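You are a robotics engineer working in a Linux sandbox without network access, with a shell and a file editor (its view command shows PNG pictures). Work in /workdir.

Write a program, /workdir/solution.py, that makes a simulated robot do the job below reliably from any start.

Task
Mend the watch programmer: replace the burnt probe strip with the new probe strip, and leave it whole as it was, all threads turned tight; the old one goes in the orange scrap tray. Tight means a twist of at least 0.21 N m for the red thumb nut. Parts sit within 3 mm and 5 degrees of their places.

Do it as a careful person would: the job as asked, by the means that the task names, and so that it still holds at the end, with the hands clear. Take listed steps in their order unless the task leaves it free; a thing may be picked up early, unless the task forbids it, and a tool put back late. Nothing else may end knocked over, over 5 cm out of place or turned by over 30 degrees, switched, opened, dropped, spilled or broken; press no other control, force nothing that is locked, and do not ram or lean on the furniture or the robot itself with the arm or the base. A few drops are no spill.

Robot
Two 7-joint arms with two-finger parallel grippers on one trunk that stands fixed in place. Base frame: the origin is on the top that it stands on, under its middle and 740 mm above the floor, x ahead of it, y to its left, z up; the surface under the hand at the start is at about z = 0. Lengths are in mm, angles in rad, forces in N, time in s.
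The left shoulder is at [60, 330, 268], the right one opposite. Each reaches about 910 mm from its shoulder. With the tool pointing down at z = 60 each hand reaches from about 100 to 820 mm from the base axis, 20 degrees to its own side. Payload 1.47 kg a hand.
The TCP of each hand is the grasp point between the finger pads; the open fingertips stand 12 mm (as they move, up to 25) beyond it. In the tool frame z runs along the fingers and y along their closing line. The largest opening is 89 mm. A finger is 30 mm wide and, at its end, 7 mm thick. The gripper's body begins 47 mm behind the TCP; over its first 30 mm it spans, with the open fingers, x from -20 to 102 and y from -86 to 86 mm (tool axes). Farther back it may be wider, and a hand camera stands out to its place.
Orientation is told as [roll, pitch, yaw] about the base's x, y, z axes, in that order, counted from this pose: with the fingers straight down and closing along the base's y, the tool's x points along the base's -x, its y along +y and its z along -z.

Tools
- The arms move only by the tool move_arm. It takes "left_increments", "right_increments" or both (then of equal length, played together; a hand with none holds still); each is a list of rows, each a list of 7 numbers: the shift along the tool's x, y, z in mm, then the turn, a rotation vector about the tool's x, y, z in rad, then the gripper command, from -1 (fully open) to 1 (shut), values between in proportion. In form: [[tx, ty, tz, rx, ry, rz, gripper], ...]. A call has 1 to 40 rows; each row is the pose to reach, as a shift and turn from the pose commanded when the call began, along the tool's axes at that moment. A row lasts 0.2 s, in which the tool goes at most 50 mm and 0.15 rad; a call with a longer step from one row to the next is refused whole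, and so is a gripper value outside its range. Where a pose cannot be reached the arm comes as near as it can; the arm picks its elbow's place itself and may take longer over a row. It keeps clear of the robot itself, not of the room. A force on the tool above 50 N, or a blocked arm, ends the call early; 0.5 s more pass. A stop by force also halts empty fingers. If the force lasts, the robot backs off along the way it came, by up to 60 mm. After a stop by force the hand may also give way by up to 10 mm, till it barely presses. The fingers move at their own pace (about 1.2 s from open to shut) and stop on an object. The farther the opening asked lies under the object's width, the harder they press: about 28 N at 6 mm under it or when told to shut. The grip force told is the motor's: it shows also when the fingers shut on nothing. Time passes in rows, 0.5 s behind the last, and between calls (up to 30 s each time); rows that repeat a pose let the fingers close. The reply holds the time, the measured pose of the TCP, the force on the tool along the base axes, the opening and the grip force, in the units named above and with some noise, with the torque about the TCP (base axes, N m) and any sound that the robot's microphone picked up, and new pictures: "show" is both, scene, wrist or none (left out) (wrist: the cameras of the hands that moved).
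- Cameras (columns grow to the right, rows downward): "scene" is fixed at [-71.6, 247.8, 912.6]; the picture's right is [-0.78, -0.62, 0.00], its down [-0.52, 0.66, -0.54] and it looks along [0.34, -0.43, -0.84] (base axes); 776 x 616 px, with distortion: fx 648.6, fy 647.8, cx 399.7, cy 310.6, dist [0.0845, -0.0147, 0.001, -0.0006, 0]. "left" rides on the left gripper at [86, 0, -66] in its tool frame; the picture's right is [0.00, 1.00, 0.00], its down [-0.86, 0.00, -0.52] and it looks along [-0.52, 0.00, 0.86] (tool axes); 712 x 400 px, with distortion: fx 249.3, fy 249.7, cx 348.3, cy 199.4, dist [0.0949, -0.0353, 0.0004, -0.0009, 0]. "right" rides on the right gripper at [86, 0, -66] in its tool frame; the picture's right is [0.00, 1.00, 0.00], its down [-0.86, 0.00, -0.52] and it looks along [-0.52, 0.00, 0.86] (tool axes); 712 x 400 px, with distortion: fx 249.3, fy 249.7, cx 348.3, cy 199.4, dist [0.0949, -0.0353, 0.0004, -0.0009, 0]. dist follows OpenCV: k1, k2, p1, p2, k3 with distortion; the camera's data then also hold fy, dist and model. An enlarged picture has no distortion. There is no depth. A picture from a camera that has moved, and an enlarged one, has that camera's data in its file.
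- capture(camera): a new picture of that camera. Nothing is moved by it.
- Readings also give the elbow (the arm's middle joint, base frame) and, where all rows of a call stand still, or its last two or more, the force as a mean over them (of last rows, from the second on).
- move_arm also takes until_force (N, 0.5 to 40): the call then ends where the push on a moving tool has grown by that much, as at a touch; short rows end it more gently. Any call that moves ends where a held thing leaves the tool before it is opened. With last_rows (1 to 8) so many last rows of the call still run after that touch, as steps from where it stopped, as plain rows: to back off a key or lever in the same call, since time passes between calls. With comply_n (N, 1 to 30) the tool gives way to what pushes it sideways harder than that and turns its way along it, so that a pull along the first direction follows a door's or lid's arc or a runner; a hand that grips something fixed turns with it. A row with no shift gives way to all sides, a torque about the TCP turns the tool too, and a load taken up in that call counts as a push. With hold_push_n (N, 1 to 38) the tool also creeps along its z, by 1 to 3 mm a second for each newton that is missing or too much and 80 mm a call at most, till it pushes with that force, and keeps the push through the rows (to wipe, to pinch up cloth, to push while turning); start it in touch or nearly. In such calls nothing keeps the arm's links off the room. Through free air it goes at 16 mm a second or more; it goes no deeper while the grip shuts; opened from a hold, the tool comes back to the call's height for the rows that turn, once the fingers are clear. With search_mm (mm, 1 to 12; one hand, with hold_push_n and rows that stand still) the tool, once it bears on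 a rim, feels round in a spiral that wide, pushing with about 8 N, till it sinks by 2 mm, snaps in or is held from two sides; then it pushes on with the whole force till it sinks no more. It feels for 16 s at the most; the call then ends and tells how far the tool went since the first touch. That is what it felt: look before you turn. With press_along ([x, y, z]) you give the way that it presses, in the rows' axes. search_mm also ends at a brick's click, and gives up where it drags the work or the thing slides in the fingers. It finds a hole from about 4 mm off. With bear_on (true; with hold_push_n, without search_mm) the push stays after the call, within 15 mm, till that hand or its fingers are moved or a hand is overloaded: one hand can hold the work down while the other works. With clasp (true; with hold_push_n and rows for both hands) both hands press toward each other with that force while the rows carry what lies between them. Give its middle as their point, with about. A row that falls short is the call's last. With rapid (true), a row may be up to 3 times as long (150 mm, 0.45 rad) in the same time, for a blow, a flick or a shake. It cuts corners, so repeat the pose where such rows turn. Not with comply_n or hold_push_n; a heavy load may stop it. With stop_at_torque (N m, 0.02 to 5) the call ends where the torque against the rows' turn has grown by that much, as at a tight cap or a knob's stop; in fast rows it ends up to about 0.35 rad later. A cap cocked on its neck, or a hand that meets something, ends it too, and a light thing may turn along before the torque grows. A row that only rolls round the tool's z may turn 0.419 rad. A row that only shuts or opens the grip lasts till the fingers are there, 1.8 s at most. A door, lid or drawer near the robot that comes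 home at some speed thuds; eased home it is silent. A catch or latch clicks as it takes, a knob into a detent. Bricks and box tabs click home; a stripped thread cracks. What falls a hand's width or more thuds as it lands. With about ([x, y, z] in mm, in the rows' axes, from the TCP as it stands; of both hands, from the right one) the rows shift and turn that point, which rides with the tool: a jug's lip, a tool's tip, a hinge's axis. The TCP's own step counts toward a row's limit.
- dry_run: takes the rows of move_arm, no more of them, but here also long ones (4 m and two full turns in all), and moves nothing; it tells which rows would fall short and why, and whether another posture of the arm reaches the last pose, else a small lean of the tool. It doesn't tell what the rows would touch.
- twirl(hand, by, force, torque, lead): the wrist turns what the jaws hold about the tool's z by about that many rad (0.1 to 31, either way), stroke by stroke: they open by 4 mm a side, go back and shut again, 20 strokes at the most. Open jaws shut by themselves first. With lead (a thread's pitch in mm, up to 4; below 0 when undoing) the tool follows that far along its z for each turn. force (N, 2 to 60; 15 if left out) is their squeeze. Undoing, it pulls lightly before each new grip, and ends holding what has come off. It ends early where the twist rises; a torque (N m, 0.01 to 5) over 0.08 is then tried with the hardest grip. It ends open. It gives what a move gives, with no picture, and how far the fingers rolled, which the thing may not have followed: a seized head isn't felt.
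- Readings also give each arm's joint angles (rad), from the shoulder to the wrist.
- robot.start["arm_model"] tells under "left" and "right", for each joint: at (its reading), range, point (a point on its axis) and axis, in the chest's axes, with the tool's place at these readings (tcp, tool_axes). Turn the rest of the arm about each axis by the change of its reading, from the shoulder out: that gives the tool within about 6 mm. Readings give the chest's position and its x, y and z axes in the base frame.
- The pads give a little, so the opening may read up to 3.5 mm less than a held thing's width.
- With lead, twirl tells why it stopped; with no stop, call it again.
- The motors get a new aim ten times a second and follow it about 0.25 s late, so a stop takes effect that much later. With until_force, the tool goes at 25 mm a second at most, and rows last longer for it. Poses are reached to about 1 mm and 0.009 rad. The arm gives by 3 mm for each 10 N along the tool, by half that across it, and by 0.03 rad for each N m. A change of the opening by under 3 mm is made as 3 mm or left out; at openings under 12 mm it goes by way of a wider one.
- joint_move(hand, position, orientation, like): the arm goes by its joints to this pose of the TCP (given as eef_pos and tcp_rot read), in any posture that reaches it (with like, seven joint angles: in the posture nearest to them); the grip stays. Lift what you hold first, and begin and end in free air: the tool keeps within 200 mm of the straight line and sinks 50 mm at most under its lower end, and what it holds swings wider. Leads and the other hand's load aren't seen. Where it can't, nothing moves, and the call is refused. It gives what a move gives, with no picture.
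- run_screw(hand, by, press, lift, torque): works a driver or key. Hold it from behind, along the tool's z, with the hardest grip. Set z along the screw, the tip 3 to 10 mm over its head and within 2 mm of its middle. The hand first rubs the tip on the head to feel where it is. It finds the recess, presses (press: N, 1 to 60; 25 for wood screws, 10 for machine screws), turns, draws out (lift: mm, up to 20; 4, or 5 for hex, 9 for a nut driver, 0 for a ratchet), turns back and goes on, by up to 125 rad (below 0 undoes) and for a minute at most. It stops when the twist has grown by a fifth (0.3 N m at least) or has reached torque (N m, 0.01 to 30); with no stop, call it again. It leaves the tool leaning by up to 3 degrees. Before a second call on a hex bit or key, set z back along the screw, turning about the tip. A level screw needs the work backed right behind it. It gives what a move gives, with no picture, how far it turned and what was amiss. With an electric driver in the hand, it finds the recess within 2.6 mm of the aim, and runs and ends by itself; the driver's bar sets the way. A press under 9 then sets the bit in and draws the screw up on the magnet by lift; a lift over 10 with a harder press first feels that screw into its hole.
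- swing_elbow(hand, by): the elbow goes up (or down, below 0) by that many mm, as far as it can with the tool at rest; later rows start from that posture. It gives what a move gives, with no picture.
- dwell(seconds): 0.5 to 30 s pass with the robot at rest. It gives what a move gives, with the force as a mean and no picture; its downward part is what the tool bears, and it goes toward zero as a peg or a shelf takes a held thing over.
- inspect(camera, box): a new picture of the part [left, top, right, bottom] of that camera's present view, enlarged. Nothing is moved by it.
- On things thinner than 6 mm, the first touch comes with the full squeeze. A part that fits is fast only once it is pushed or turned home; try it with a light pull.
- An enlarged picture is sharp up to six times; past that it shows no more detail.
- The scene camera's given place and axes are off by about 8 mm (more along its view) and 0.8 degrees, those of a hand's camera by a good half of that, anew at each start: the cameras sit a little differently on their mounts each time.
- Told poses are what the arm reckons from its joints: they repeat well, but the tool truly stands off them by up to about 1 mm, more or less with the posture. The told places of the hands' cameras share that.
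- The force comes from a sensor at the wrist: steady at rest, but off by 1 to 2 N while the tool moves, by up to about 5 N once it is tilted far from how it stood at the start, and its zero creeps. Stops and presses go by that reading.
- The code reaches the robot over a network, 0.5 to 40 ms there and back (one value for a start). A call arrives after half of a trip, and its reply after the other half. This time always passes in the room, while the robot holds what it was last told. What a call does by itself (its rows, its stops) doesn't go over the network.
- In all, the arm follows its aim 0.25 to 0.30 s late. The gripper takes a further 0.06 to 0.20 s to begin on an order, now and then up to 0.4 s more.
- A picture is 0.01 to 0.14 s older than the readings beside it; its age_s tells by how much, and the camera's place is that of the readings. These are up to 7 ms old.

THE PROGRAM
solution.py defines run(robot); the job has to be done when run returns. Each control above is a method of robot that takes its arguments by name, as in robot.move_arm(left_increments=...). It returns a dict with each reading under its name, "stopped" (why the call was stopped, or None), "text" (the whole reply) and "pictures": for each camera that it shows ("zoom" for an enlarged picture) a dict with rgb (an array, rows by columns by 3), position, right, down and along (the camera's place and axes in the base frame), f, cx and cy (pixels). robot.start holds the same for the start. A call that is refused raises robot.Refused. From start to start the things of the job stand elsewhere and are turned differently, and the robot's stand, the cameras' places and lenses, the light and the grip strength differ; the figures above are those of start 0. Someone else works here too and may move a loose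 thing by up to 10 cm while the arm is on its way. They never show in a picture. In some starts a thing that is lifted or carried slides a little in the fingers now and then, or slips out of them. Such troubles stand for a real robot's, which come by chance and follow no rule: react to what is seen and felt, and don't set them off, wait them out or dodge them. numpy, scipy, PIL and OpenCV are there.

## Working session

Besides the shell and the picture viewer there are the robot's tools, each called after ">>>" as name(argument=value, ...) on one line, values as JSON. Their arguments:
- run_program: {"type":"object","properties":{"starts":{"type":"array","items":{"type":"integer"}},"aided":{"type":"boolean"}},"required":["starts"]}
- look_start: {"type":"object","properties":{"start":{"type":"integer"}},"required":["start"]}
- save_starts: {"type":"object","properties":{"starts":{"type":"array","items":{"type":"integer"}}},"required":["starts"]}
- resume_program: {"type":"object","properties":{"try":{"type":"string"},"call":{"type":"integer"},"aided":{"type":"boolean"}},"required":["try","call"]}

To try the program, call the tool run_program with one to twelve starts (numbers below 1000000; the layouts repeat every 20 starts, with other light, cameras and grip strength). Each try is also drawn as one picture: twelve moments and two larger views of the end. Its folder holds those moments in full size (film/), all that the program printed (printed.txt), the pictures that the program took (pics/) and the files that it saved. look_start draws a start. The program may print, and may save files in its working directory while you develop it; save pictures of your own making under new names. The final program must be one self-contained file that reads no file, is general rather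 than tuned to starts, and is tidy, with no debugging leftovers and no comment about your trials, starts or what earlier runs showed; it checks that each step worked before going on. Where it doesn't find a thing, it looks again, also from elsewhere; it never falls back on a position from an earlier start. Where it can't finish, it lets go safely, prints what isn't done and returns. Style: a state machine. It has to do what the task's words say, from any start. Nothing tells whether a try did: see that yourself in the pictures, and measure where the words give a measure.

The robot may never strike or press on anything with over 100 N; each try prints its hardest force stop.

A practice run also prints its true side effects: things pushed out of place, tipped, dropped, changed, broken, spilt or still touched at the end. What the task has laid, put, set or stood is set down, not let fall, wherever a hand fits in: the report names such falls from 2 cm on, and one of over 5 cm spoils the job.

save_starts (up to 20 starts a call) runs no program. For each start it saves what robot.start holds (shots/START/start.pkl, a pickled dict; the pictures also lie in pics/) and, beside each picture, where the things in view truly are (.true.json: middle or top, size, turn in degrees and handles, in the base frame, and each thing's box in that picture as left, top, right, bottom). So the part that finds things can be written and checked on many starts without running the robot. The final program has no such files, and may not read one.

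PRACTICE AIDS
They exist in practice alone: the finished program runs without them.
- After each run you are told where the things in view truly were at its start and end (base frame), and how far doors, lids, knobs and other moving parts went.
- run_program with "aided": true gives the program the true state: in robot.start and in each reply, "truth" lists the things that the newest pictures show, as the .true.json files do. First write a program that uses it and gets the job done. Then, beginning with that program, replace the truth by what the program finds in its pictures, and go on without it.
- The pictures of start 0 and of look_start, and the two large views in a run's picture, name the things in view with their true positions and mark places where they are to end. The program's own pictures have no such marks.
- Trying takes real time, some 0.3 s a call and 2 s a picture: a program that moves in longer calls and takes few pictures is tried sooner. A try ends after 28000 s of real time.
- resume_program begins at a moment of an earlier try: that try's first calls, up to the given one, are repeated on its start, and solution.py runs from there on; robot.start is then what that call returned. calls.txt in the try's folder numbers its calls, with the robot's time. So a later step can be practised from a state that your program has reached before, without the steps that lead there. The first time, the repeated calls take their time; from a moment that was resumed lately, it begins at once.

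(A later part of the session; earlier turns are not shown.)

```bash
cd /workdir; sed -n 1,380p src/70_job.py
```

```text
# ---------------------------------------------------------------- the job

TRANSIT = 350.0          # the TCP's height for moves over the leaflet
PARKED, LOOKOUTS = 620.0, (480.0, 580.0, 400.0)
TRAY_FLOOR = 4.0
HEAD_DOWN = 2.6          # a nut that leans more can be righted from any side
NEARLY_SHUT = 3.0
STUD_NECK = 16.0         # a stud's threaded end; below it the stud is thicker
IN_HAND = (3, 1, 3, 0.002, 0.03, 0.01)    # how far a part may shift and turn between the pads
TIGHT = 0.35             # N m; the job asks for 0.21
SETBACKS_A_STEP, PLANS_A_STEP = 7, 16
ALL_ROUND = (-2.1, -0.7, 0.7, 2.1)
NUT_IN_HAND = (1.5, 1.5, 1.0, 0.01, 0.01, 0.1)
PROBES = ([(0, 0), (1, 0), (-1, 0), (0, 1), (0, -1), (2, 0), (-2, 0)],
          [(0, 0), (1.2, 1.2), (-1.2, -1.2), (-1.2, 1.2), (1.2, -1.2), (0, 2), (0, -2)])


class State(enum.Enum):
    SURVEY = enum.auto()
    CALIBRATE = enum.auto()
    ALLOT = enum.auto()
    NEXT = enum.auto()
    PLAN = enum.auto()
    SIGHT = enum.auto()
    GRASP = enum.auto()
    PICK_UP = enum.auto()
    UNSCREW = enum.auto()
    LIFT = enum.auto()
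    CARRY = enum.auto()
    ENTER = enum.auto()
    CENTRE = enum.auto()
    LOWER = enum.auto()
    SCREW = enum.auto()
    TIGHTEN = enum.auto()
    RELEASE = enum.auto()
    VERIFY = enum.auto()
    RECOVER = enum.auto()
    FIND = enum.auto()
    SEARCH = enum.auto()
    INSPECT = enum.auto()
    WITHDRAW = enum.auto()
    END = enum.auto()


class Job:
    """The state machine. Each state is the method of its name, and gives the next state."""

    def __init__(self, robot):
        self.robot = robot
        self.arms = [Arm(robot, "left"), Arm(robot, "right")]
        self.scene_camera = Camera()
        first, second = (Part(f"{side} thumb nut", NUT, shift(x, 0, 84), Place.SEAT)
                         for side, x in (("left", -STUD_X), ("right", STUD_X)))
        bar = Part("clamp bar", BAR, shift(z=66), Place.SEAT)
        plate = Part("nest plate", PLATE, shift(z=47), Place.SEAT)
        burnt = Part("burnt probe strip", BURNT_STRIP, shift(z=35), Place.SEAT)
        self.new = Part("new probe strip", STRIP, shift(z=35), Place.TABLE)
        self.room = Room(self.arms, [first, second, bar, plate, burnt, self.new])
        self.steps = [Step(part, Place.TABLE) for part in (first, second, bar, plate)] + [Step(burnt, Place.TRAY)]
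        self.steps += [Step(part, Place.SEAT) for part in (self.new, plate, bar, first, second)]
        # The bar rocks on the modules, so the nuts are drawn up in turns, with the bar level.
        self.steps += [Step(second, Place.SEAT, SEATED, slack=0.8), Step(first, Place.SEAT, SEATED),
                       Step(second, Place.SEAT, TIGHT), Step(first, Place.SEAT, TIGHT)]
        self.views = []
        self.device_for = {}     # the programmer's pose as each arm reckons it
        self.parked = set()
        self.setbacks = self.plans = 0
        self.arm = self.part = self.target = None
        self.held = None         # the part's pose in the tool's frame
        self.seen = None         # the same as the camera makes it out, which is a little off in height and pitch
        self.clarity = 0.0       # the share of its edges that the camera made out then
        self.goal = None         # the pose that it is to be brought to
        self.holding = False

    def run(self):
        state = State.SURVEY
        while state is not State.END:
            state = self.advance(state)

    def advance(self, state):
        try:
            return getattr(self, state.name.lower())()
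        except (Setback, self.robot.Refused) as trouble:
            print(f"Setback in {state.name}: {trouble}")
            self.setbacks += 1
            if isinstance(trouble, Slipped) and self.holding:
                self.part.pose, self.holding = self.arm.pose @ self.held, False
            return State.END if state is State.WITHDRAW or self.setbacks > 2 * SETBACKS_A_STEP else State.RECOVER

    # ------------------------------------------------------------ getting about

    @staticmethod
    def lookout(arm, z):
        """A pose high before the arm's base, with the camera looking down on the table."""
        return downward(*arm.base, z, 0) @ shift(x=210) @ spin(y=0.4)

    def above(self, arm, pose):
        """The pose at the height for long moves that lies nearest to straight above this one."""
        spoke = pose[:2, 3] - arm.base
        place = arm.base + spoke * np.clip(np.linalg.norm(spoke), 200, 560) / np.linalg.norm(spoke)
        return downward(*place, TRANSIT, heading(pose))

    def park(self, arm):
        if arm not in self.parked:
            if arm.aim[2, 3] < TRANSIT - 5:
                clear = at_height(arm.aim, max(arm.aim[2, 3], 200))
                arm.follow(line(arm.aim, clear) + line(clear, self.above(arm, arm.aim)))
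            arm.jump(self.lookout(arm, PARKED))
            self.parked.add(arm)

    def travel(self, goal):
        """Bring the working hand to a pose in free air, with the other arm out of the way."""
        arm = self.arm
        for other in self.arms:
            if other is not arm:
                self.park(other)
        if arm in self.parked:
            self.parked.remove(arm)
            arm.jump(self.above(arm, goal))
        balls = hand_balls(arm.opening)
        if self.holding:
            balls = np.vstack([balls, load_balls(self.part.kind, self.held)])
        way = self.room.route(arm, arm.aim, goal, balls, self.part if self.holding else None)
        if way is None:
            raise OutOfReach(f"the {arm.side} hand has no clear way")
        legs = zip([arm.aim] + way[1], way[1])
        arm.venture([pose for leg in legs for pose in line(*leg, 30 if self.holding else 45, 0.145)] + [goal])

    def easiest(self, poses, reluctance=0.7):
        """Of these poses in free air the one that suits the working arm best, the earlier the better; or None."""
        cost = self.room.strain(self.arm, np.array(poses), self.arm.opening, self.room.fixtures())
        cost += reluctance * np.arange(len(poses))
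        return poses[cost.argmin()] if np.isfinite(cost.min()) else None

    def scene(self):
        return View(self.robot.capture(camera="scene")["pictures"]["scene"], self.scene_camera)

    def overview(self, z):
        """Pictures of the whole table from both hands at this height, and from the scene camera."""
        views = []
        for arm in sorted(self.arms, key=lambda each: each is not self.arm):
            self.park(arm)
        for arm in self.arms:
            arm.jump(self.lookout(arm, z))
            arm.glide(arm.aim)
            views.append(arm.look())
            arm.jump(self.lookout(arm, PARKED))
        views.append(self.scene())
        for view in views:
            if view.camera.table is None:
                view.camera.table = table_colour(view)
        return views

    def views_from(self, choices):
        """The working hand's views, each from the easiest of some poses, as far as it reaches them."""
        views = []
        for poses in choices:
            if (pose := self.easiest(poses)) is not None:
                with contextlib.suppress(OutOfReach):
                    self.travel(pose)
                    views.append(self.arm.look())
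        return views

    def views_round(self, centre, rolls):
        """Views of a place from above, one for each roll."""
        azimuths = self.arm.bearing(centre) + np.array(rolls)
        return self.views_from([downward(*centre[:2, 3], z, azimuth) @ shift(x) for x in (60, 30, 0, -30)]
                               for azimuth, z in zip(azimuths, itertools.cycle((230, 190))))

    def views_close(self):
        """Views straight down on the nuts, from where the hand will be when it brings the long parts."""
        ends = [self.room.device @ spin(z=side) for side in (0, np.pi)]
        poses = [downward(*(end @ shift(x=40))[:2, 3], 135, heading(end)) for end in ends]
        return self.views_from([pose] for pose in sorted(poses, key=self.arm.roll, reverse=True))

    # ------------------------------------------------------------ getting to know the table

    def survey(self):
        """Find the programmer, the leaflet, the tray and the new strip."""
        room, self.views = self.room, []
        for z in LOOKOUTS:
            self.views += self.overview(z)
            score, device = NUT_PAIR.find(self.views, room.chart)
            room.device = device if inverse(device)[1, 3] < 0 else device @ spin(z=np.pi)
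            if min(score, self.find_surroundings()) > 0.35:
                return State.CALIBRATE
        raise Setback("not all things of the job are in sight")

    def find_surroundings(self):
        room = self.room
        hand_views = [view for view in self.views if view.camera is not self.scene_camera]
        leaflet_score, room.leaflet = find_leaflet(hand_views, room.device)
        tray_score, room.tray = TRAY_BLOT.find(self.views, room.chart)
        strip_score, self.new.pose = STRIP.blot.find(self.views, room.chart, blinds=room.blinds(self.new))
        room.map_table(self.views)
        return min(leaflet_score, tray_score, strip_score)

    def calibrate(self):
        """Each hand looks at the programmer from all round, to learn how its camera sits and where the studs are."""
        room = self.room
        for self.arm in [arm for arm in self.arms if arm not in self.device_for]:
            views = self.views_round(room.device, np.array(ALL_ROUND) + 0.15 * self.setbacks)
            if len(views) < 2:
                raise Setback(f"the {self.arm.side} hand can't look at the programmer")
            self.arm.camera.error = np.zeros(6)
            pose, share = calibrate(views, room.device, self.arm.camera)
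            if share < 0.5:
                raise Setback(f"the {self.arm.side} camera doesn't make out the programmer")
            room.device = pose
            self.device_for[self.arm], _ = refine(whole_shape(), pose, views + 2 * self.views_close(),
                                                  (3, 3, 0, 0, 0, 0.02), camera=self.arm.camera)
            print("   near", self.arm.camera.error[:3], (1000 * self.arm.camera.error[3:]).round(), self.device_for[self.arm][:2, 3], heading(self.device_for[self.arm]))
        scene = self.views[-1]
        score, seen = NUT_PAIR.find([scene], Chart.around(room.device, 200))
        if score > 0.5:
            scene.camera.error[:3] += (room.device - seen)[:3, 3] @ scene.told[:3, :3]
        self.find_surroundings()
        for part in room.parts:
            if part.place is Place.SEAT:
                part.pose = room.device @ part.seat
        return State.ALLOT

    def allot(self):
        """Keep the nearest free places on the table for the long parts."""
        for self.part in [part for kind in (PLATE, BAR) for part in self.room.parts if part.kind is kind]:
            if self.choose_grip(Place.TABLE):
                self.room.taken.append((self.part, (self.goal, *self.part.kind.box, 8)))
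        return State.NEXT

    # ------------------------------------------------------------ planning a step

    def next(self):
        """Take up the first step that is not done."""
        while self.steps and self.steps[0].done:
            print(f"Done: {self.steps.pop(0)}.")
            self.setbacks = self.plans = 0
        if not self.steps:
            return State.INSPECT
        self.part = self.steps[0].part
        return State.PLAN if self.plans < PLANS_A_STEP else State.WITHDRAW

    def seat_for(self, arm):
        return self.device_for[arm] @ self.part.seat

    def pose_for(self, arm):
        return self.seat_for(arm) if self.part.place is Place.SEAT else self.part.pose

    def on_stud(self, pose):
        return self.part.kind is NUT and not self.part.lean and apart(pose, self.room.device @ self.part.seat) < 4

    def is_askew(self):
        """Whether the part lies as it fell, in none of its places."""
        return self.part.place is None and not self.on_stud(self.part.pose)

    def sense(self):
        """Which way the present step turns a nut that is on its stud."""
        return DO_UP if self.steps[0].twist and self.part.place is Place.SEAT else UNDO

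    def stroke_window(self, arm):
        """The middle of the best range of rolls for turning the nut on its stud, and what it costs."""
        middles, seat = np.linspace(-0.8, 0.8, 9), self.seat_for(arm)
        costs = [self.room.strain(arm, np.array([self.at_stud(arm, seat, middle + roll)
                                                 for roll in np.linspace(-STROKE / 2, STROKE / 2, 9)]),
                                  NUT.opening, self.room.fixtures()).max() for middle in middles]
        return middles[np.argmin(costs)], min(costs)

    @staticmethod
    def at_stud(arm, nut, roll):
        return downward(*nut[:2, 3], nut[2, 3] + NUT.grip_height, arm.bearing(nut) + roll)

    def grips(self, arm):
        """The ways to hold the part: its pose in the tool's frame, and what that way costs."""
        kind, lean, pose = self.part.kind, self.part.lean, self.pose_for(arm)
        if self.on_stud(pose):
            roll, cost = self.stroke_window(arm)
            return [(inverse(self.at_stud(arm, pose, roll - self.sense() * STROKE / 2)) @ pose, cost)]
        sides = (np.arange(14) + 0.5) * np.pi / 7 if kind is NUT else (0, np.pi)
        if kind is NUT and lean:
            ways = [(spin(z=side) @ pitched(PITCH_RANGE[0]), 0) for side in (sides if lean > HEAD_DOWN else [0])]
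            ways += [(spin(z=side) @ pitched(0), 5) for side in np.arange(16) * np.pi / 8]
        else:
            ways = [(spin(z=side) @ shift(x, 0, kind.grip_height) @ spin(x=np.pi), 0.4 * rank)
                    for side in sides for rank, x in enumerate(kind.grip_places)]
        place = self.room.place_under(pose)
        obstacles = self.room.fixtures() + self.room.things(self.part, None if self.is_askew() and place is Place.SEAT else place)
        strains = self.room.strain(arm, np.array([pose @ way for way, _ in ways]), kind.opening, obstacles)
        return [(inverse(way), cost + strain) for (way, cost), strain in zip(ways, strains)]

    def goals(self, arm, held, start, target):
        """Poses of the part at the target, and what each costs the arm with the part held like this."""
        room, kind = self.room, self.part.kind
        if target is Place.TABLE:
            poses, costs = room.parking(arm, self.part, held, start)
            return [(poses[k], costs[k]) for k in np.argsort(costs)[:40:4]]
        home = raised(room.tray, TRAY_FLOOR) if target is Place.TRAY else self.seat_for(arm)
        if kind is NUT:
            roll, cost = self.stroke_window(arm)
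            return [(flat(*home[:3, 3], heading(self.at_stud(arm, home, roll + STROKE / 2) @ held)), cost)]
        poses = [home @ spin(z=2 * np.pi * k / kind.symmetry) for k in range(kind.symmetry)]
        obstacles = room.fixtures() + room.things(self.part, target)
        return list(zip(poses, room.strain(arm, np.array(poses) @ inverse(held), kind.opening, obstacles)))

    def choose(self, grips, target):
        """Settle on the one of these grips (arm, held, cost, tool pose) that has the best way to the target."""
        part, best = self.part, np.inf
        options = [(cost + more, arm, held, tool, goal) for arm, held, cost, tool in grips
                   for goal, more in self.goals(arm, held, tool, target) if np.isfinite(more)]
        for cost, arm, held, tool, goal in sorted(options, key=lambda option: option[0]):
            balls = np.vstack([hand_balls(part.kind.size[1]), load_balls(part.kind, held)])
            if cost < best and (way := self.room.route(arm, tool, goal @ inverse(held), balls, part)):
                if cost + way[0] < best:
                    best, self.arm, self.held, self.goal, self.target = cost + way[0], arm, held, goal, target
        return best < np.inf

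    def choose_anew(self, target):
        """With the part in hand, settle on a goal at the target."""
        return self.choose([(self.arm, self.held, 0, self.arm.aim)], target)

    def choose_grip(self, target):
        """Settle on the arm, the grip and the goal at the target. Tells whether there are any."""
        grips = [(arm, held, cost + 0.3 * (arm is not self.arm), self.pose_for(arm) @ inverse(held))
                 for arm in self.arms for held, cost in self.grips(arm) if np.isfinite(cost)]
        grips.sort(key=lambda grip: grip[2])
        return self.choose(grips[:4] if target is Place.TABLE else grips, target)

    def plan(self):
        """A part goes by the table if it lies askew, or if no arm reaches both it and its place."""
        self.plans += 1
        target = Place.TABLE if self.is_askew() and self.steps[0].place is Place.SEAT else self.steps[0].place
        if self.choose_grip(target) or self.choose_grip(Place.TABLE):
            return State.SIGHT
        raise Setback(f"no hand can take the {self.part.name} to its place")

    # ------------------------------------------------------------ seeing the part

    def hover(self, tool):
        """Where the hand looks from at a part that it grips with this pose: if it can, so that it sees both ends."""
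        kind = self.part.kind
        above = raised(downward(*tool[:3, 3], heading(tool)), 50 if kind is NUT else 95)
        best = self.easiest([above @ shift(max(kind.size[0] / 2 - 96 + self.held[0, 3], 0)), above], reluctance=5)
        return above if best is None else best

    def look_twice(self):
        """The hand's view from where it is, and one from a step aside, which gives depth."""
        arm = self.arm
        views = [arm.look()]
        aside = self.easiest([arm.aim @ shift(*step) for step in ((0, 60, -10), (0, -60, -10), (-50, 0, -10))])
        if aside is not None:
            arm.glide(aside, rest=1)
            views.append(arm.look())
        return views

    def locate(self, views, guess, reach=0):
        """The part near the guess in a hand's views, or within reach of it by its colour; None if it isn't there.

        One view can't tell how high the part lies, so it is taken to lie as high as the guess.
        """
        kind, room, guesses, depth = self.part.kind, self.room, [guess], len(views) > 1
        if reach:
            score, spot = kind.blot.find(views, Chart.around(guess, reach + kind.size[0] / 2),
                                         blinds=room.blinds(self.part, Place.TRAY))
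            if score > 0.3 and (apart(spot, guess) > 10 or abs(spot[:3, 0] @ guess[:3, 1]) > 0.06):
                guesses.append(levelled(facing_like(spot, guess), TRAY_FLOOR * (room.place_under(spot) is Place.TRAY)))
        fits = []
        for each in guesses:
            if self.on_stud(each):
                spans, freedom = (1.5, 1.5, 3 * depth, 0, 0, 0), (0.7, 0.7, 3 * depth, 0, 0, 0.1)
            elif room.place_under(each) is Place.SEAT:
                spans = (3, 3, 4.5 * depth, 0, 0.035 * depth, 0.012)
                freedom = (2, 2, 3 * depth, 0.02 * depth, 0.02 * depth, 0.02)
            else:
                spans, freedom = (12, 7.5, 0, 0, 0, 0.06 * (kind is not NUT)), (3, 3, 0, 0, 0, 0.1)
            fits.append(fit(kind, each, views, spans, freedom))
        pose, share = max(fits, key=lambda pair: pair[1])
        return pose if share > GOOD_FIT else None

    def note(self, pose):
        """Keep the part's pose, and the place that it is in with that pose."""
```

```bash
cd /workdir; sed -n 380,740p src/70_job.py
```

```text
        """Keep the part's pose, and the place that it is in with that pose."""
        part, room = self.part, self.room
        place, feet = room.place_under(pose), apply(pose, part.kind.underside)
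        floor = TRAY_FLOOR * (place is Place.TRAY)
        is_flat = feet[:, 2].max() < floor + 6 and tilt(pose) < 0.15
        if place is Place.SEAT:
            off = apply(inverse(self.seat_for(self.arm)) @ pose, part.kind.ends)
            print("   off", off.round(1).tolist())
            is_in = not part.lean and max(abs(off[:, 0].mean()), *np.abs(off[:, 1])) < 3 and off[:, 2].max() < 4
        elif place is Place.TRAY and self.steps[0].place is Place.TRAY:
            is_in = np.all(np.abs(apply(inverse(room.tray), feet)) < (120, 50, 25))
        else:
            is_in = is_flat and not part.lean
        part.pose, part.place = levelled(pose, floor) if is_flat else pose, place if is_in else None

    def sight(self):
        """Look at the part from above the planned grip."""
        arm, part = self.arm, self.part
        guess = self.pose_for(arm)
        self.travel(self.hover(guess @ inverse(self.held)))
        if self.is_askew():
            return State.PICK_UP
        pose = self.locate([arm.look()], guess, 130 * (self.room.place_under(guess) is not Place.SEAT))
        if pose is None:
            raise Setback(f"the {part.name} isn't where it was")
        if self.on_stud(pose):
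            pose = frame(pose[:3, 3], guess[:3, :3])
        self.note(pose)
        return State.NEXT if apart(pose, guess) > 12 or abs(wrap(heading(pose) - heading(guess))) > 0.2 else State.GRASP

    # ------------------------------------------------------------ taking it

    def approach(self):
        """Bring the open fingers to just above the part. Gives the tool's pose for the grip."""
        arm, tool = self.arm, self.part.pose @ inverse(self.held)
        arm.try_out([raised(tool, 30), tool])
        arm.opening = self.part.kind.opening
        arm.glide(tool @ shift(z=-45))
        arm.settle(tool @ shift(z=-22))
        return tool

    def pick_up(self):
        """Take a part that lies askew. A nut that has tipped over is turned toward upright on its way."""
        arm, part, tool = self.arm, self.part, self.approach()
        arm.glide(tool, step=3.5, until_force=6)
        if arm.pose[2, 3] > tool[2, 3] + 7:
            raise Setback(f"the fingers meet something beside the {part.name}")
        arm.grip(NEARLY_SHUT)
        if not NEARLY_SHUT + 3 < arm.width < part.kind.size[1] + 6:
            raise Setback(f"the fingers don't have the {part.name}")
        self.held, self.clarity, self.holding = inverse(arm.pose) @ part.pose, 0.0, True
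        if part.kind is NUT and part.lean and tool[2, 0] < -0.1:
            self.held = inverse(pitched(min(part.lean + PITCH_RANGE[0], PITCH_RANGE[1])))
            if not self.choose_anew(Place.TABLE):
                raise Setback(f"there is no room to right the {part.name}")
        return State.LIFT

    def grasp(self):
        arm, part, kind, tool = self.arm, self.part, self.part.kind, self.approach()
        pose = self.locate([arm.look()], part.pose)
        if pose is None or apart(pose, part.pose) > 4:
            raise Setback(f"the {part.name} is no longer under the hand")
        if arm.glide(tool, step=3.5, until_force=7) and arm.pose[2, 3] > tool[2, 3] + 2:
            raise Setback(f"the fingers meet something beside the {part.name}")
        arm.grip(kind.squeeze)
        if not kind.is_between(arm.width):
            raise Setback(f"the fingers don't have the {part.name}")
        if self.on_stud(part.pose) and self.sense() == DO_UP:
            return State.TIGHTEN
        self.learn_hold()
        if self.on_stud(part.pose):
            return State.UNSCREW
        self.holding, part.place = True, None
        return State.LIFT

    def learn_hold(self):
        """See how the part sits in the fingers while it still rests, as its height and pitch are known then."""
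        arm, kind = self.arm, self.part.kind
        views, guess = [arm.look()], self.held.copy()
        guess[[0, 2], 3] = (inverse(arm.pose) @ self.part.pose)[[0, 2], 3]
        pose, _ = fit(kind, arm.pose @ guess, views, (0, 0, 0, 0, 0, 0) if kind is not NUT else (3, 3, 0, 0, 0, 0),
                      (0.05, 1, 0, 0, 0, 0.01) if kind is not NUT else (1.5, 1.5, 0, 0, 0, 0.1))
        seen, self.clarity = refine(kind.shape, pose, views, IN_HAND if kind is not NUT else NUT_IN_HAND)
        print("   seen %.2f" % self.clarity, (inverse(pose) @ seen)[:3, 3])
        if kind is NUT:
            pose[:3, :3] = seen[:3, :3] = (arm.pose @ guess)[:3, :3]
        self.held, self.seen = inverse(arm.pose) @ pose, inverse(arm.pose) @ seen

    def wrench(self, nut):
        return Wrench(self.arm, nut, self.part.seat[2, 3], self.stroke_window(self.arm)[0])

    def unscrew(self):
        self.part.place, self.part.twist = None, 0.0
        self.wrench(self.part.pose).run_off()
        self.holding = True
        return State.LIFT

    def lift(self):
        """Draw the part straight up, clear of what it stands in."""
        arm, part = self.arm, self.part
        foot = arm.pose @ self.held
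        clear = {Place.SEAT: part.seat[2, 3] + part.kind.entry + 6, Place.TRAY: 40, Place.TABLE: 12}
        rise = max(clear[self.room.place_under(foot)] - apply(foot, part.kind.ends)[:, 2].min(), 3)
        if arm.glide(raised(arm.aim, rise), step=5, until_force=15):
            part.pose, self.holding = arm.pose @ self.held, False
            raise Setback(f"the {part.name} sticks")
        self.check_hold()
        return State.CARRY

    def check_hold(self):
        """See whether the part has slid in the fingers."""
        arm, kind = self.arm, self.part.kind
        if arm.width < arm.opening + 3:
            raise Slipped(f"the {self.part.name} has left the fingers")
        if not self.clarity:
            return
        views, guess = [arm.look()], arm.pose @ self.seen
        if kind is NUT:
            pose, share = fit(kind, guess, views, (4.5, 4.5, 0, 0, 0, 0), NUT_IN_HAND)
            pose[:3, :3] = guess[:3, :3]
        else:
            pose, share = refine(kind.shape, guess, views, IN_HAND)
            for swing in (0, 0.16, -0.16, 0.32, -0.32, 0.48, -0.48):
                if share < 0.9 * self.clarity:
                    slid, more = fit(kind, guess @ spin(y=swing), views, (9, 0, 6, 0, 0.08, 0), IN_HAND)
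                    pose, share = (slid, more) if more > share + 0.05 else (pose, share)
        print("   share %.2f of %.2f" % (share, self.clarity))
        if share < 0.7 * self.clarity:
            self.clarity = 0
            raise Setback(f"the {self.part.name} isn't seen in the fingers as it was")
        seen = inverse(arm.pose) @ pose
        self.seen, self.held = seen, seen @ inverse(self.seen) @ self.held
        if self.target is Place.SEAT and tilt(spin(x=np.pi) @ self.held) > 0.12:
            raise Setback(f"the {self.part.name} has swung in the fingers")

    # ------------------------------------------------------------ bringing it and setting it down

    def carry(self):
        """Bring the part over its goal."""
        if self.target is Place.TRAY:
            self.aim_at_tray()
        height = self.part.kind.entry + 12 if self.target is Place.SEAT else CARRY_FLOOR
        self.travel(raised(self.goal, height) @ inverse(self.held))
        self.check_hold()
        return State.ENTER if self.target is Place.SEAT else State.LOWER

    def find_tray(self, views, blinds=()):
        """See where the tray stands now. Tells whether it was seen."""
        room = self.room
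        score, spot = TRAY_BLOT.find(views, Chart.around(room.tray, 300), blinds=blinds)
        shape = tray_shape()
        if score > 0.45:
            spot = vote(shape, spot, views[:1], (12, 12, 0, 0, 0, 0.08), pitch=3)
            pose, share = refine(shape, spot, views[:1], (5, 5, 1, 0, 0, 0.05), (3, 2, 1.5, 1))
            room.tray = levelled(pose if share > 0.5 else spot, 0)
            print("   tray", round(score, 2), round(share, 2), room.tray[:2, 3], heading(room.tray))
        return score > 0.45

    def aim_at_tray(self):
        """Look at the tray from beside it, where the strip in the hand doesn't hide it."""
        arm = self.arm
        tool = raised(self.goal @ inverse(self.held), 130)
        sides = [tool @ shift(45, y) @ spin(z=roll) for roll in (0, 0.6, -0.6) for y in (-120, 120)]
        while (pose := self.easiest(sides)) is not None:
            sides = [side for side in sides if side is not pose]
            self.travel(pose)
            view = arm.look()
            view.blinds.append((arm.pose @ self.held, *self.part.kind.box))
            if self.find_tray([view]) or self.find_tray([each.look() for each in self.parked] + [self.scene()]):
                if self.choose_anew(Place.TRAY) or self.choose_anew(Place.TABLE):
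                    return
                break
        raise Setback("the hand doesn't get over the tray")

    def enter(self):
        """Feel the part onto the ends of its studs or between its brackets."""
        arm, kind = self.arm, self.part.kind
        if kind is NUT:
            return self.enter_nut()
        height, inside = kind.entry, max(kind.entry - 9, 2)
        for probe in PROBES[self.setbacks % 2]:
            goal = self.goal @ shift(*probe)
            tool = goal @ inverse(self.held)
            arm.settle(raised(tool, height + 4))
            arm.sink(tool[2, 3] + inside - 3, step=1.0, force=3)
            print("   probe", probe, (arm.pose - tool)[:3, 3].round(1), arm.force, arm.torque)
            height = arm.pose[2, 3] - tool[2, 3]
            if height < inside:
                self.goal = goal
                return State.LOWER if kind is STRIP else State.CENTRE
            arm.glide(raised(arm.aim, 5), rest=1)
            self.check_hold()
        raise Setback(f"the {self.part.name} doesn't go in")

    def centre(self):
        """The studs are thicker below their ends, so feel out the middle of the play before going down."""
        arm = self.arm
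        level, neck = arm.aim[2, 3], (self.goal @ inverse(self.held))[2, 3] + self.part.kind.entry - STUD_NECK
        for _ in range(5):
            middle = arm.feel_play(at_height(arm.aim, level), reach=3.2)
            print("   centre", (inverse(self.goal) @ middle @ self.held)[:2, 3], wrap(heading(middle @ self.held) - heading(self.goal)) * 1000)
            arm.settle(middle)
            self.goal = at_height(middle @ self.held, self.goal[2, 3])
            arm.sink(neck - 7, step=1.0, force=3)
            print("   neck", round(arm.pose[2, 3] - neck, 1))
            if arm.pose[2, 3] < neck - 4.5:
                return State.LOWER
        raise Setback(f"the {self.part.name} doesn't go down its studs")

    def enter_nut(self):
        arm, tool = self.arm, self.goal @ inverse(self.held)
        arm.settle(raised(tool, NUT.entry + 3))
        if not arm.glide(raised(tool, THREAD_LENGTH - 4), step=1.0, until_force=3):
            raise Setback(f"the {self.part.name} misses its stud")
        touch = arm.pose[2, 3] - tool[2, 3]
        if touch > THREAD_LENGTH + 1.5:
            arm.feel_in(push=5, reach=5)
        height = arm.pose[2, 3] - tool[2, 3]
        print("   nut", round(touch, 1), round(height, 1), (arm.pose - tool)[:2, 3], arm.force)
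        if height > max(THREAD_LENGTH + 3, touch - 4.5):
            raise Setback(f"the {self.part.name} doesn't go onto its stud")
        return State.SCREW

    def lower(self):
        """Feel the part down till it rests."""
        arm, tool = self.arm, self.goal @ inverse(self.held)
        if self.target is not Place.SEAT:
            arm.glide(raised(tool, arm.aim[2, 3] - tool[2, 3]))
        arm.sink(tool[2, 3] + 8, step=4, force=5)
        arm.sink(tool[2, 3] - 7, step=1.0, force=3)
        print("   down", (arm.pose - tool)[:3, 3].round(1), arm.force, arm.torque)
        if arm.pose[2, 3] > tool[2, 3] + 10:
            if self.target is Place.TABLE:
                self.room.taken.append((None, (self.goal, *self.part.kind.box, 0)))
            raise Setback(f"the {self.part.name} stops short of its place")
        if self.target is Place.SEAT:
            self.check_hold()
            print("   ends", apply(inverse(self.goal) @ arm.pose @ self.held, self.part.kind.ends)[:, 2])
        return State.RELEASE

    def screw(self):
        """Start the nut on its thread and run it down."""
        wrench = self.wrench(self.arm.pose @ self.held)
        wrench.catch()
        self.part.pose, self.holding = self.goal, False
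        wrench.run_on()
        return State.RELEASE

    def tighten(self):
        step, nut = self.steps[0], self.part
        wrench = self.wrench(nut.pose)
        wrench.seat()
        if step.twist > SEATED:
            twist = wrench.tighten(step.twist)
            print(f"The {nut.name} stands {twist:.2f} N m.")
            if twist < 0.75 * step.twist:
                raise Setback(f"the {nut.name} doesn't get tight")
        if step.slack:
            wrench.regrip(UNDO)
            wrench.turn(UNDO * step.slack, step=0.1)
        nut.twist = step.twist
        return State.RELEASE

    def release(self):
        arm = self.arm
        self.part.pose, self.holding = self.goal, False
        arm.grip(self.part.kind.opening)
        clear, above = raised(arm.aim, 25), self.hover(arm.aim)
        arm.follow(line(arm.aim, clear, 12) + line(clear, above) + [above])
        return State.VERIFY if self.clarity else State.FIND

    def verify(self):
        """See that the part lies where it was meant to."""
        part = self.part
        views = self.look_twice() if self.target is Place.SEAT else [self.arm.look()]
        if self.target is Place.TRAY:
            self.find_tray(views)
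        pose = self.locate(views, part.pose)
        if pose is not None:
            self.note(pose)
        if pose is None or part.place is not self.target:
            raise Setback(f"the {part.name} isn't seen {self.target.value}")
        return State.NEXT

    # ------------------------------------------------------------ after a setback

    def recover(self):
        """Try again with the part in hand, or set it down; with an empty hand, get clear and look for it."""
        arm, given_up = self.arm, self.setbacks > SETBACKS_A_STEP
        if self.part is None:
            return State.WITHDRAW if self.setbacks > 2 else State.SURVEY
        if self.holding and self.setbacks <= SETBACKS_A_STEP + 2:
            self.choose_anew(Place.TABLE)
            return State.LIFT
        if self.holding:
            self.holding = False
            arm.sink(self.part.kind.grip_height - 7, step=2, force=4)
        if arm not in self.parked:
            arm.grip(self.part.kind.opening)
            arm.glide(at_height(arm.aim, max(arm.aim[2, 3], 220)), rest=1)
        return State.WITHDRAW if given_up else State.FIND

    def examine(self, centre, first=True):
        """Look at a place from all round. Tells whether the part is near there, and notes how it lies."""
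        part, room, last = self.part, self.room, self.arm
        self.arm = min(self.arms, key=lambda arm: abs(apart(centre, arm.base) - 330) + 60 * (arm is not last))
        views = self.views_round(centre, np.array(ALL_ROUND) + 0.15 * (self.setbacks - 1))
        if len(views) < 2:
            return False
        volume = Volume(centre, views, room.known(part))
        ways = list(seek_nut(volume) if part.kind is NUT else seek_long(part.kind, volume, self.seat_for(self.arm)))
        for each in sorted(ways, key=lambda way: -way[0])[:3]: print("   way", round(each[0]), room.likelihood(part.kind, *each[1:]), each[1][:3, 3], round(np.degrees(heading(each[1]))), round(tilt(each[1]), 2), round(each[2], 1))
        if not ways:
            return False
        _, stance, part.lean = max(ways, key=lambda way: way[0] * room.likelihood(part.kind, *way[1:]))
        self.note(stance if part.lean else facing_like(stance, part.pose))
        return self.examine(stance, first=False) if first and apart(stance, centre) > 80 else True

    def find(self):
        """Look for the part round where it was last."""
        return State.NEXT if self.examine(self.part.pose) else State.SEARCH

    def search(self):
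        """Look for the part all over the table, and then closely at the likeliest places."""
        part, room = self.part, self.room
        spots = [part.kind.blot.find([view], room.chart, blinds=room.blinds(part))
                 for view in self.overview(LOOKOUTS[self.setbacks % len(LOOKOUTS)])]
        places = [pose for score, pose in sorted(spots, key=lambda spot: -spot[0]) if score > 0.25] + [room.device, room.tray]
        for k, place in enumerate(places):
            if all(apart(place, other) > 80 for other in places[:k]) and self.examine(place):
                return State.NEXT
        raise Setback(f"the {part.name} is nowhere to be seen")

    # ------------------------------------------------------------ the end

    def inspect(self):
        """A last look at the whole programmer."""
        views = self.views_round(self.room.device, (-0.7, 0.7))
        _, share = refine(whole_shape(), self.device_for[self.arm], views, (1, 1, 1, 0, 0, 0.005))
        print("   whole", share)
        print("The programmer is whole again." if share > 0.5 else "The programmer doesn't look as it did.")
        return State.WITHDRAW

    def withdraw(self):
        for step in self.steps:
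            print(f"Not done: {step}.")
        for arm in sorted(self.arms, key=lambda each: each is not self.arm):
            self.park(arm)
        return State.END


def run(robot):
    Job(robot).run()
```

```bash
cd /workdir; ls runs | tail -80 | tr '\n' ' '; echo; cat dev/debug.py dev/drop.py dev/dr.sh dev/sm.sh dev/peek.py dev/ed.py; cat build.sh
```

```text
011_start3 012_start0 012_start1 012_start10 012_start11 012_start2 012_start3 012_start4 012_start5 012_start6 012_start7 012_start8 012_start9 013_start12 013_start13 013_start14 013_start15 013_start16 013_start17 013_start18 013_start19 014_start0 014_start5 015_start0 016_start0 017_start0 018_start0 019_start0 020_start0 021_start0 022_start0 023_start0 024_start0 025_start0 026_start0 026_start11 026_start18 026_start5 027_start1 027_start11 027_start18 027_start2 027_start3 027_start4 028_start11 029_start1 029_start18 030_start18 031_start14 031_start2 031_start3 031_start4 031_start6 031_start7 032_start3 032_start7 033_start1 033_start10 033_start12 033_start13 033_start14 033_start15 033_start16 033_start17 033_start19 033_start2 033_start8 033_start9 034_start1 034_start7 035_start0 035_start10 035_start2 035_start3 035_start4 035_start5 035_start6 035_start7 035_start8 035_start9 


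# ======== development wrapper
import pickle, io, time
np.set_printoptions(precision=2, suppress=True, linewidth=200)
RESUME = None
STOP = None
class Counting:
    def __init__(s, r): s.__dict__.update(r=r, n=0, clock=0, truth=[], last=None)
    def __getattr__(s, k):
        v = getattr(s.r, k)
        if k in ("start", "Refused"): return v
        def f(**kw):
            s.n += 1
            rep = v(**kw); s.clock = rep.get("clock", s.clock)
            if rep.get("truth"):
                for t in rep["truth"]:
                    if t["name"] in ("leaflet", "orange scrap tray") and "centre" in t:
                        o = s.__dict__.setdefault("was", {}).get(t["name"], t["centre"]); s.was[t["name"]] = t["centre"]
                        if np.linalg.norm(np.subtract(o, t["centre"])) > 3: print("   !! MOVED", s.n, t["name"], o, t["centre"])
                s.truth = rep["truth"]
            t = rep.get("text", "")
            for l in t.split("\n"):
                if "sound" in l or "out of reach" in l or ("fall short" in l): print("   !!", s.n, l[:170])
            if rep.get("stopped") and "as was asked" not in rep["stopped"]: print("   !!", s.n, rep["stopped"][:150])
            return rep
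        return f
_fit = fit
def fit(kind, guess, views, spans, freedom):
    p, sh = _fit(kind, guess, views, spans, freedom)
    d = inverse(guess) @ p
    print("   fit %.2f" % sh, d[:3, 3].round(1), (1000 * rotvec(d[:3, :3])).round().astype(int), "at", p[:3, 3].round(1))
    return p, sh
_cal = calibrate
def calibrate(views, guess, camera):
    p, sh = _cal(views, guess, camera)
    print("   cal %.2f n=%d" % (sh, len(views)), camera.error[:3], (1000 * camera.error[3:]).round(), p[:2, 3], "%.4f" % heading(p))
    return p, sh
_tighten = Wrench.turn
def _turn(self, angle, step=0.4, **stops):
    r0 = self.arm.roll(self.arm.aim); s = _tighten(self, angle, step, **stops)
    LOG.append(f"{self.arm.roll(self.arm.aim) - r0:.2f}:{self.arm.torque[2]:.2f}:{np.linalg.norm(self.arm.force[:2]):.0f}" if abs(angle) > 0.06 else f"{self.arm.torque[2]:.2f}")
    return s
LOG = []
Wrench.turn = _turn
_ch = Job.check_hold
def _check(self):
    h0 = self.held.copy()
    try: _ch(self)
    finally:
        d = inverse(h0) @ self.held; p = self.arm.pose @ self.held
        c = apply(p, (0, 0, {BAR: 9, PLATE: 5.7, STRIP: 10, BURNT_STRIP: 10, NUT: 9.5}[self.part.kind]))
        t = true_of(self, self.part.name.replace("left ", "").replace("right ", ""), c)
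        s = f"   hold d {d[:3, 3].round(1)} {(1000 * rotvec(d[:3, :3])).round().astype(int)}"
        if t: s += f" | true-est {((np.array(t['centre']) - c) @ self.arm.pose[:3, :3]).round(1)} span {t['foot_top_z'][1] - t['foot_top_z'][0]:.0f} est tilt {1000 * tilt(p):.0f}"
        print(s)
Job.check_hold = _check
KINDS = dict(NUT=NUT, BAR=BAR, PLATE=PLATE, STRIP=STRIP, BURNT_STRIP=BURNT_STRIP)
def run(robot):
    import sys, traceback
    out = sys.stdout; sys.stdout = open("log.txt", "w", buffering=1)
    try: _run(robot)
    except Exception: traceback.print_exc(file=sys.stdout)
    finally:
        sys.stdout.close(); sys.stdout = out
        L = [l.strip()[:110] for l in open("log.txt") if any(k in l for k in ("Setback", "MOVED", "Error", "SUMMARY"))]
        print("\n".join(L[-1:]))
def _run(robot):
    R = Counting(robot)
    class P(pickle.Pickler):
        def persistent_id(s, o):
            if o is R: return "R"
            if isinstance(o, Kind): return [k for k, v in KINDS.items() if v is o][0]
            if isinstance(o, enum.Enum): return type(o).__name__ + "." + o.name
            if isinstance(o, View): return "None"
            if isinstance(o, type) and o.__module__ == Job.__module__: return o.__name__
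    class U(pickle.Unpickler):
        def persistent_load(s, k): return R if k == "R" else eval(k)
    saved = {}
    if RESUME:
        job, state = U(io.BytesIO(pickle.load(open(f"/workdir/runs/{RESUME[0]}/states.pkl", "rb"))[RESUME[1]])).load()
        R.n = RESUME[1]
        if "prepare" in globals(): state = prepare(job, state) or state
    else:
        job, state = Job(R), State.SURVEY
    try:
        while state is not State.END:
            b = io.BytesIO(); P(b).dump((job, state)); saved[R.n] = b.getvalue()
            extra = ""
            if state is State.SIGHT:
                extra = f"{job.arm.side} tool {inverse(job.held)[:2, 3].round()} roll {job.arm.roll(job.pose_for(job.arm) @ inverse(job.held)):.1f} -> {job.target.name} {job.goal[:2, 3].round()} {np.degrees(heading(job.goal)):.0f} roll {job.arm.roll(job.goal @ inverse(job.held)):.1f}"
            if state not in (State.NEXT, State.PLAN): print(f"[{R.n} {R.clock:.0f}s] {state.name} {job.part.name if job.part and state is State.SIGHT else ''} {extra}")
            if STOP and STOP(job, state): break
            state = job.advance(state)
            if LOG: print("   turns", " ".join(LOG)); LOG.clear()
        print("SUMMARY calls", R.n, "clock", round(R.clock), "left", [str(s) for s in job.steps][:1])
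    finally:
        pickle.dump(saved, open("states.pkl", "wb"))
def true_of(job, name, near):
    c=[t for t in job.robot.truth if name in t["name"] and "centre" in t]
    return min(c,key=lambda t:np.linalg.norm(np.array(t["centre"])-near)) if c else None

# ---- practice only: let go of the part somewhere on a carry, to exercise the recovery
import random
DROP_CHANCE = 0.4
DROP_ONLY = None
_follow, _travel, _examine = Arm.follow, Job.travel, Job.examine
_armed = {}
def travel(self, goal):
    if "rng" not in _armed: _armed.update(rng=random.Random(int(abs(self.room.device[0, 3] * 1e4)) + SEED), seen=set())
    key = len(self.steps)
    if self.holding and self.clarity and key not in _armed["seen"] and sys._getframe(1).f_code.co_name in ("carry", "aim_at_tray"):
        _armed["seen"].add(key)
        if _armed["rng"].random() < DROP_CHANCE and (DROP_ONLY is None or self.part.kind in DROP_ONLY): _armed["job"] = self
    _travel(self, goal)
def follow(self, poses, openings=None, **stops):
    job = _armed.pop("job", None)
    if job is None: return _follow(self, poses, openings, **stops)
    k = _armed["rng"].randrange(len(poses) - 1)
    _follow(self, poses[:k + 2], ([self.opening] * k + [self.width + 8] * 2))
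    print("SUMMARY drop", job.part.name, "to", job.target.name, "row", k, "of", len(poses), "foot", (inverse(job.room.device) @ poses[k] @ job.held)[:3, 3].round())
    raise Slipped("let go")
def examine(self, centre, first=True):
    ok = _examine(self, centre, first)
    if not first: return ok
    p = self.part; c = apply(p.pose @ p.kind.lie(p.lean), (0, 0, p.kind.size[2] / 2))
    t = true_of(self, p.name.replace("left ", "").replace("right ", ""), c)
    print("SUMMARY exam", ok, p.place and p.place.name, "lean %.1f tilt %.2f" % (p.lean, tilt(p.pose)), c.round(), t and (t["centre"], t["tilt"]))
    return ok
import sys
SEED = 0
Arm.follow, Job.travel, Job.examine = follow, travel, examine
def STOP(job, state):
    if state is State.NEXT and job.part is not None and job.part.kind is not NUT:
        p = job.part
        if p.kind is PLATE:
            ms = [(inverse(p.pose) @ frame(t["centre"]))[:3, 3].round().tolist() + [t["tilt"]] for t in job.robot.truth if "module" in t["name"] and "centre" in t]
            bad = [m for m in ms if abs(m[1]) > 4 or abs(m[2] - 13.5) > 4 or min(abs(m[0] - x) for x in NESTS_X) > 4]
            if bad: print("SUMMARY modules out", bad); return True
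        if p.lean and p.kind is not BURNT_STRIP and p.pose[2, 3] < 1 and tilt(p.pose) < 0.01: print("SUMMARY flipped", p.name, p.lean); return True
#!/bin/bash
# drop summary
for d in /workdir/runs/$1_start${2:-*}; do echo "== $(basename $d)"; grep -E "Setback|MOVED|Traceback|Error|SUMMARY|left the tool|passed its limit" $d/log.txt | grep -v "let go" | sed 's/SUMMARY //; s/Setback in /! /; s/thumb nut/nut/g; s/probe //g; s/\. / /g; s/\.\]/]/g; s/\.0\b//g; s/  */ /g' | cut -c1-105 | uniq -c | sed 's/^ *1 //' | head -${3:-24}; done
#!/bin/bash
# summary of runs: dev/sm.sh 027
for d in /workdir/runs/$1_start*; do echo "== $(basename $d)"; grep -E "Setback|MOVED|sound|Traceback|Error|SUMMARY|left the tool|passed its limit|doesn't look" $d/log.txt | cut -c1-${2:-130} | head -${3:-14}; done
"""Offline access to a run: job states, pictures, overlays."""
import glob, io, json, pickle, sys, types
for _f in sorted(glob.glob('/workdir/src/*.py')): exec(open(_f).read())
np.set_printoptions(precision=2,suppress=True,linewidth=180)
def loadpic(path):
    p=json.load(open(path.replace('.png','.json'))); p['rgb']=cv2.imread(path)[...,::-1].copy(); return p
def overlay(view,items,sc=1):
    im=cv2.resize(view.rgb.astype('u1')[...,::-1],None,fx=sc,fy=sc,interpolation=cv2.INTER_CUBIC)
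    for shape,pose in items:
        s=Scan(view,shape,pose,1)
        if s.count:
            for u in s.origin: cv2.circle(im,tuple(np.rint(((u+.5)*sc-.5)*16).astype(int)),16,(0,255,255),-1,cv2.LINE_AA,4)
    return im
def tile(ims,cols,out='/workdir/m0.png'):
    h=max(i.shape[0] for i in ims); w=max(i.shape[1] for i in ims)
    W=np.zeros((h*((len(ims)+cols-1)//cols),w*cols,3),'u1')
    for k,i in enumerate(ims): W[k//cols*h:k//cols*h+i.shape[0],k%cols*w:k%cols*w+i.shape[1]]=i
    cv2.imwrite(out,W)
def ortho(view,pose,xr,yr,z,res):
    X,Y=np.meshgrid(np.arange(xr[0],xr[1],res),np.arange(yr[1],yr[0],-res))
    return view.sample(view.rgb,view.project(apply(pose,np.dstack([X,Y,X*0+z])))).astype('u1')[...,::-1].copy()
def states(run): return pickle.load(open(f'/workdir/runs/{run}/states.pkl','rb'))
def job_at(run,n):
    st=states(run); n=max(k for k in st if k<=n)
    class U(pickle.Unpickler):
        def persistent_load(s,k): return None if k=='R' else eval(k,globals())
        def find_class(s,m,name): return globals()[name] if name in globals() and not m.startswith('numpy') else super().find_class(m,name)
    return U(io.BytesIO(st[n])).load()[0]
def view_of(run,name,job,width=None):
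    side=name.split('_')[1]
    arm=[a for a in job.arms if a.side==side]
    v=View(loadpic(f'/workdir/runs/{run}/pics/{name}.png'), arm[0].camera if arm else job.scene_camera)
    if arm:
        axes=np.column_stack([(0,1,0),(-.857,0,-.516),(-.516,0,.857)])
        v.tool=v.told@inverse(frame((86,0,-66),turn(rotvec(axes))))
        if width:
            a=types.SimpleNamespace(width=width,pose=v.tool); v.blinds=Arm.fingers(a)
    return v
def picmap(run):
    calls=[l.split() for l in open(f'/workdir/runs/{run}/calls.txt')]
    caps=[int(c[0]) for c in calls if c[-1]=='capture']
    fs=[f.split('/')[-1][:-4] for f in sorted(glob.glob(f'/workdir/runs/{run}/pics/*.png'),key=lambda f:int(f.split('/')[-1].split('_')[0])) if '/000_' not in f]
    assert len(caps)==len(fs),(len(caps),len(fs))
    return dict(zip(caps,fs))
def held_view(run,c,m):
    job=job_at(run,c); arm=job.arm
    v=View(loadpic(f'/workdir/runs/{run}/pics/{m[c]}.png'),arm.camera,arm.fingers()); return job,v
import re
def state_list(run): return [(int(a),b) for a,b in re.findall(r'^\[(\d+) \d+s\] (\w+)',open(f'/workdir/runs/{run}/log.txt').read(),re.M)]
def sub(p,a,b,n=1):
    s=open(p).read(); assert s.count(a)>=1,(p,a); s=s.replace(a,b) if n==0 else s.replace(a,b,n); open(p,'w').write(s)
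def between(p,start,end,new):
    s=open(p).read(); i=s.index(start); j=s.index(end,i+1); open(p,'w').write(s[:i]+new+s[j:])
J='/workdir/src/70_job.py'; A='/workdir/src/50_arm.py'; W='/workdir/src/55_wrench.py'; G='/workdir/src/60_planning.py'; P='/workdir/src/45_parts.py'; S='/workdir/src/30_shapes.py'; C='/workdir/src/40_colours.py'; E='/workdir/src/20_edges.py'; F='/workdir/src/10_frames.py'; H='/workdir/src/00_header.py'; D='/workdir/dev/debug.py'
#!/bin/bash
# usage: build.sh [extra files...]
cd /workdir; cat src/*.py "$@" > solution.py && python3 -c "import solution"
```

```bash
cd /workdir; for d in runs/03[0-5]_* runs/02[6-9]_*; do f=$d/log.txt; [ -f $f ] || f=$d/printed.txt; n=$(grep -c "slipped out\|has left the fingers" $f 2>/dev/null); if [ "$n" != "0" ]; then echo "== $d"; grep -B3 "slipped out\|has left the fingers" $f | cut -c1-170 | head -12; fi; done 2>/dev/null | head -150
```

```text
== runs/031_start14
   hold d [ 0.1  0.  -0.4] [ 0 -2  1] | true-est [ 0.6  0.5 -0.1] span 20 est tilt 4
[189 375s] CARRY  
   !! 190 stopped in row 7 (right hand): the held thing left the tool; the commanded pose is now the measured one
Setback in CARRY: it slipped out of the right hand
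== runs/031_start2
   hold d [ 2.   0.1 -1.2] [ 0 -3  0] | true-est [ 2.2 -0.4 -1.2] span 20 est tilt 6
[193 364s] CARRY  
   !! 194 stopped in row 7 (right hand): the held thing left the tool; the commanded pose is now the measured one
Setback in CARRY: it slipped out of the right hand
== runs/031_start7
   hold d [0. 0. 0.] [0 0 0] | true-est [-1.3 -4.  15. ] span 109 est tilt 26
[243 446s] ENTER  
   !! 247 stopped in row 6 (right hand): the held thing left the tool; the commanded pose is now the measured one
Setback in ENTER: it slipped out of the right hand
== runs/033_start1
   hold d [-0. -0.  0.] [0 0 0] | true-est [0.6 0.3 0. ] span 12 est tilt 8
[172 341s] CARRY  
   !! 173 stopped in row 20 (right hand): the held thing left the tool; the commanded pose is now the measured one
Setback in CARRY: it slipped out of the right hand
== runs/033_start14
   hold d [-0.1 -0.  -0.3] [0 0 0] | true-est [-0.3 -0.3 -0.3] span 20 est tilt 2
[75 163s] CARRY  
   !! 76 stopped in row 16 (right hand): the held thing left the tool; the commanded pose is now the measured one
Setback in CARRY: it slipped out of the right hand
== runs/033_start16
   hold d [ 0. -0. -0.] [ 0 -1  0] | true-est [ 1.1 -0.3 -0.1] span 12 est tilt 4
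[263 465s] CARRY  
   !! 264 stopped in row 5 (left hand): the held thing left the tool; the commanded pose is now the measured one
Setback in CARRY: it slipped out of the left hand
== runs/033_start17
   seen 0.82 [ 0.03  0.02 -0.18]
[168 332s] LIFT  
   !! 169 stopped in row 7 (left hand): the held thing left the tool; the commanded pose is now the measured one
Setback in LIFT: it slipped out of the left hand
== runs/035_start2
   hold d [-0.2  0.2 -0. ] [0 0 0] | true-est [-1.2 -0.5 -0.5] span 19 est tilt 3
[127 290s] CARRY  
   !! 128 stopped in row 13 (left hand): the held thing left the tool; the commanded pose is now the measured one
Setback in CARRY: it slipped out of the left hand
== runs/035_start4
   hold d [ 0.2 -0.   0.1] [ 0  0 -1] | true-est [ 1.5 -1.1 -0. ] span 12 est tilt 7
[251 473s] ENTER  
   !! 252 stopped in row 2 (left hand): the held thing left the tool; the commanded pose is now the measured one
Setback in ENTER: it slipped out of the left hand
== runs/035_start6
[380 1071s] SIGHT burnt probe strip right tool [-30.   0.] roll -1.2 -> TRAY [ 281. -375.] 90 roll -1.2
[382 1106s] PICK_UP  
   !! 389 stopped in row 1 (right hand): the held thing left the tool; the commanded pose is now the measured one
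Setback in PICK_UP: it slipped out of the right hand
== runs/026_start18
Setback in CARRY: stopped in row 33 (left hand): the force on the tool passed its limit at 58 N (the readings are from after the stop); the commanded pose is now the meas
[145 310s] RECOVER  
[145 310s] LIFT  
Setback in LIFT: the clamp bar has left the fingers
== runs/029_start1
   hold d [-0.  0. -0.] [0 0 0] | true-est [ 1.1 -0.  -0.8] span 18 est tilt 2
[273 482s] CARRY  
   !! 274 stopped in row 8 (left hand): the held thing left the tool; the commanded pose is now the measured one
Setback in CARRY: it slipped out of the left hand
```

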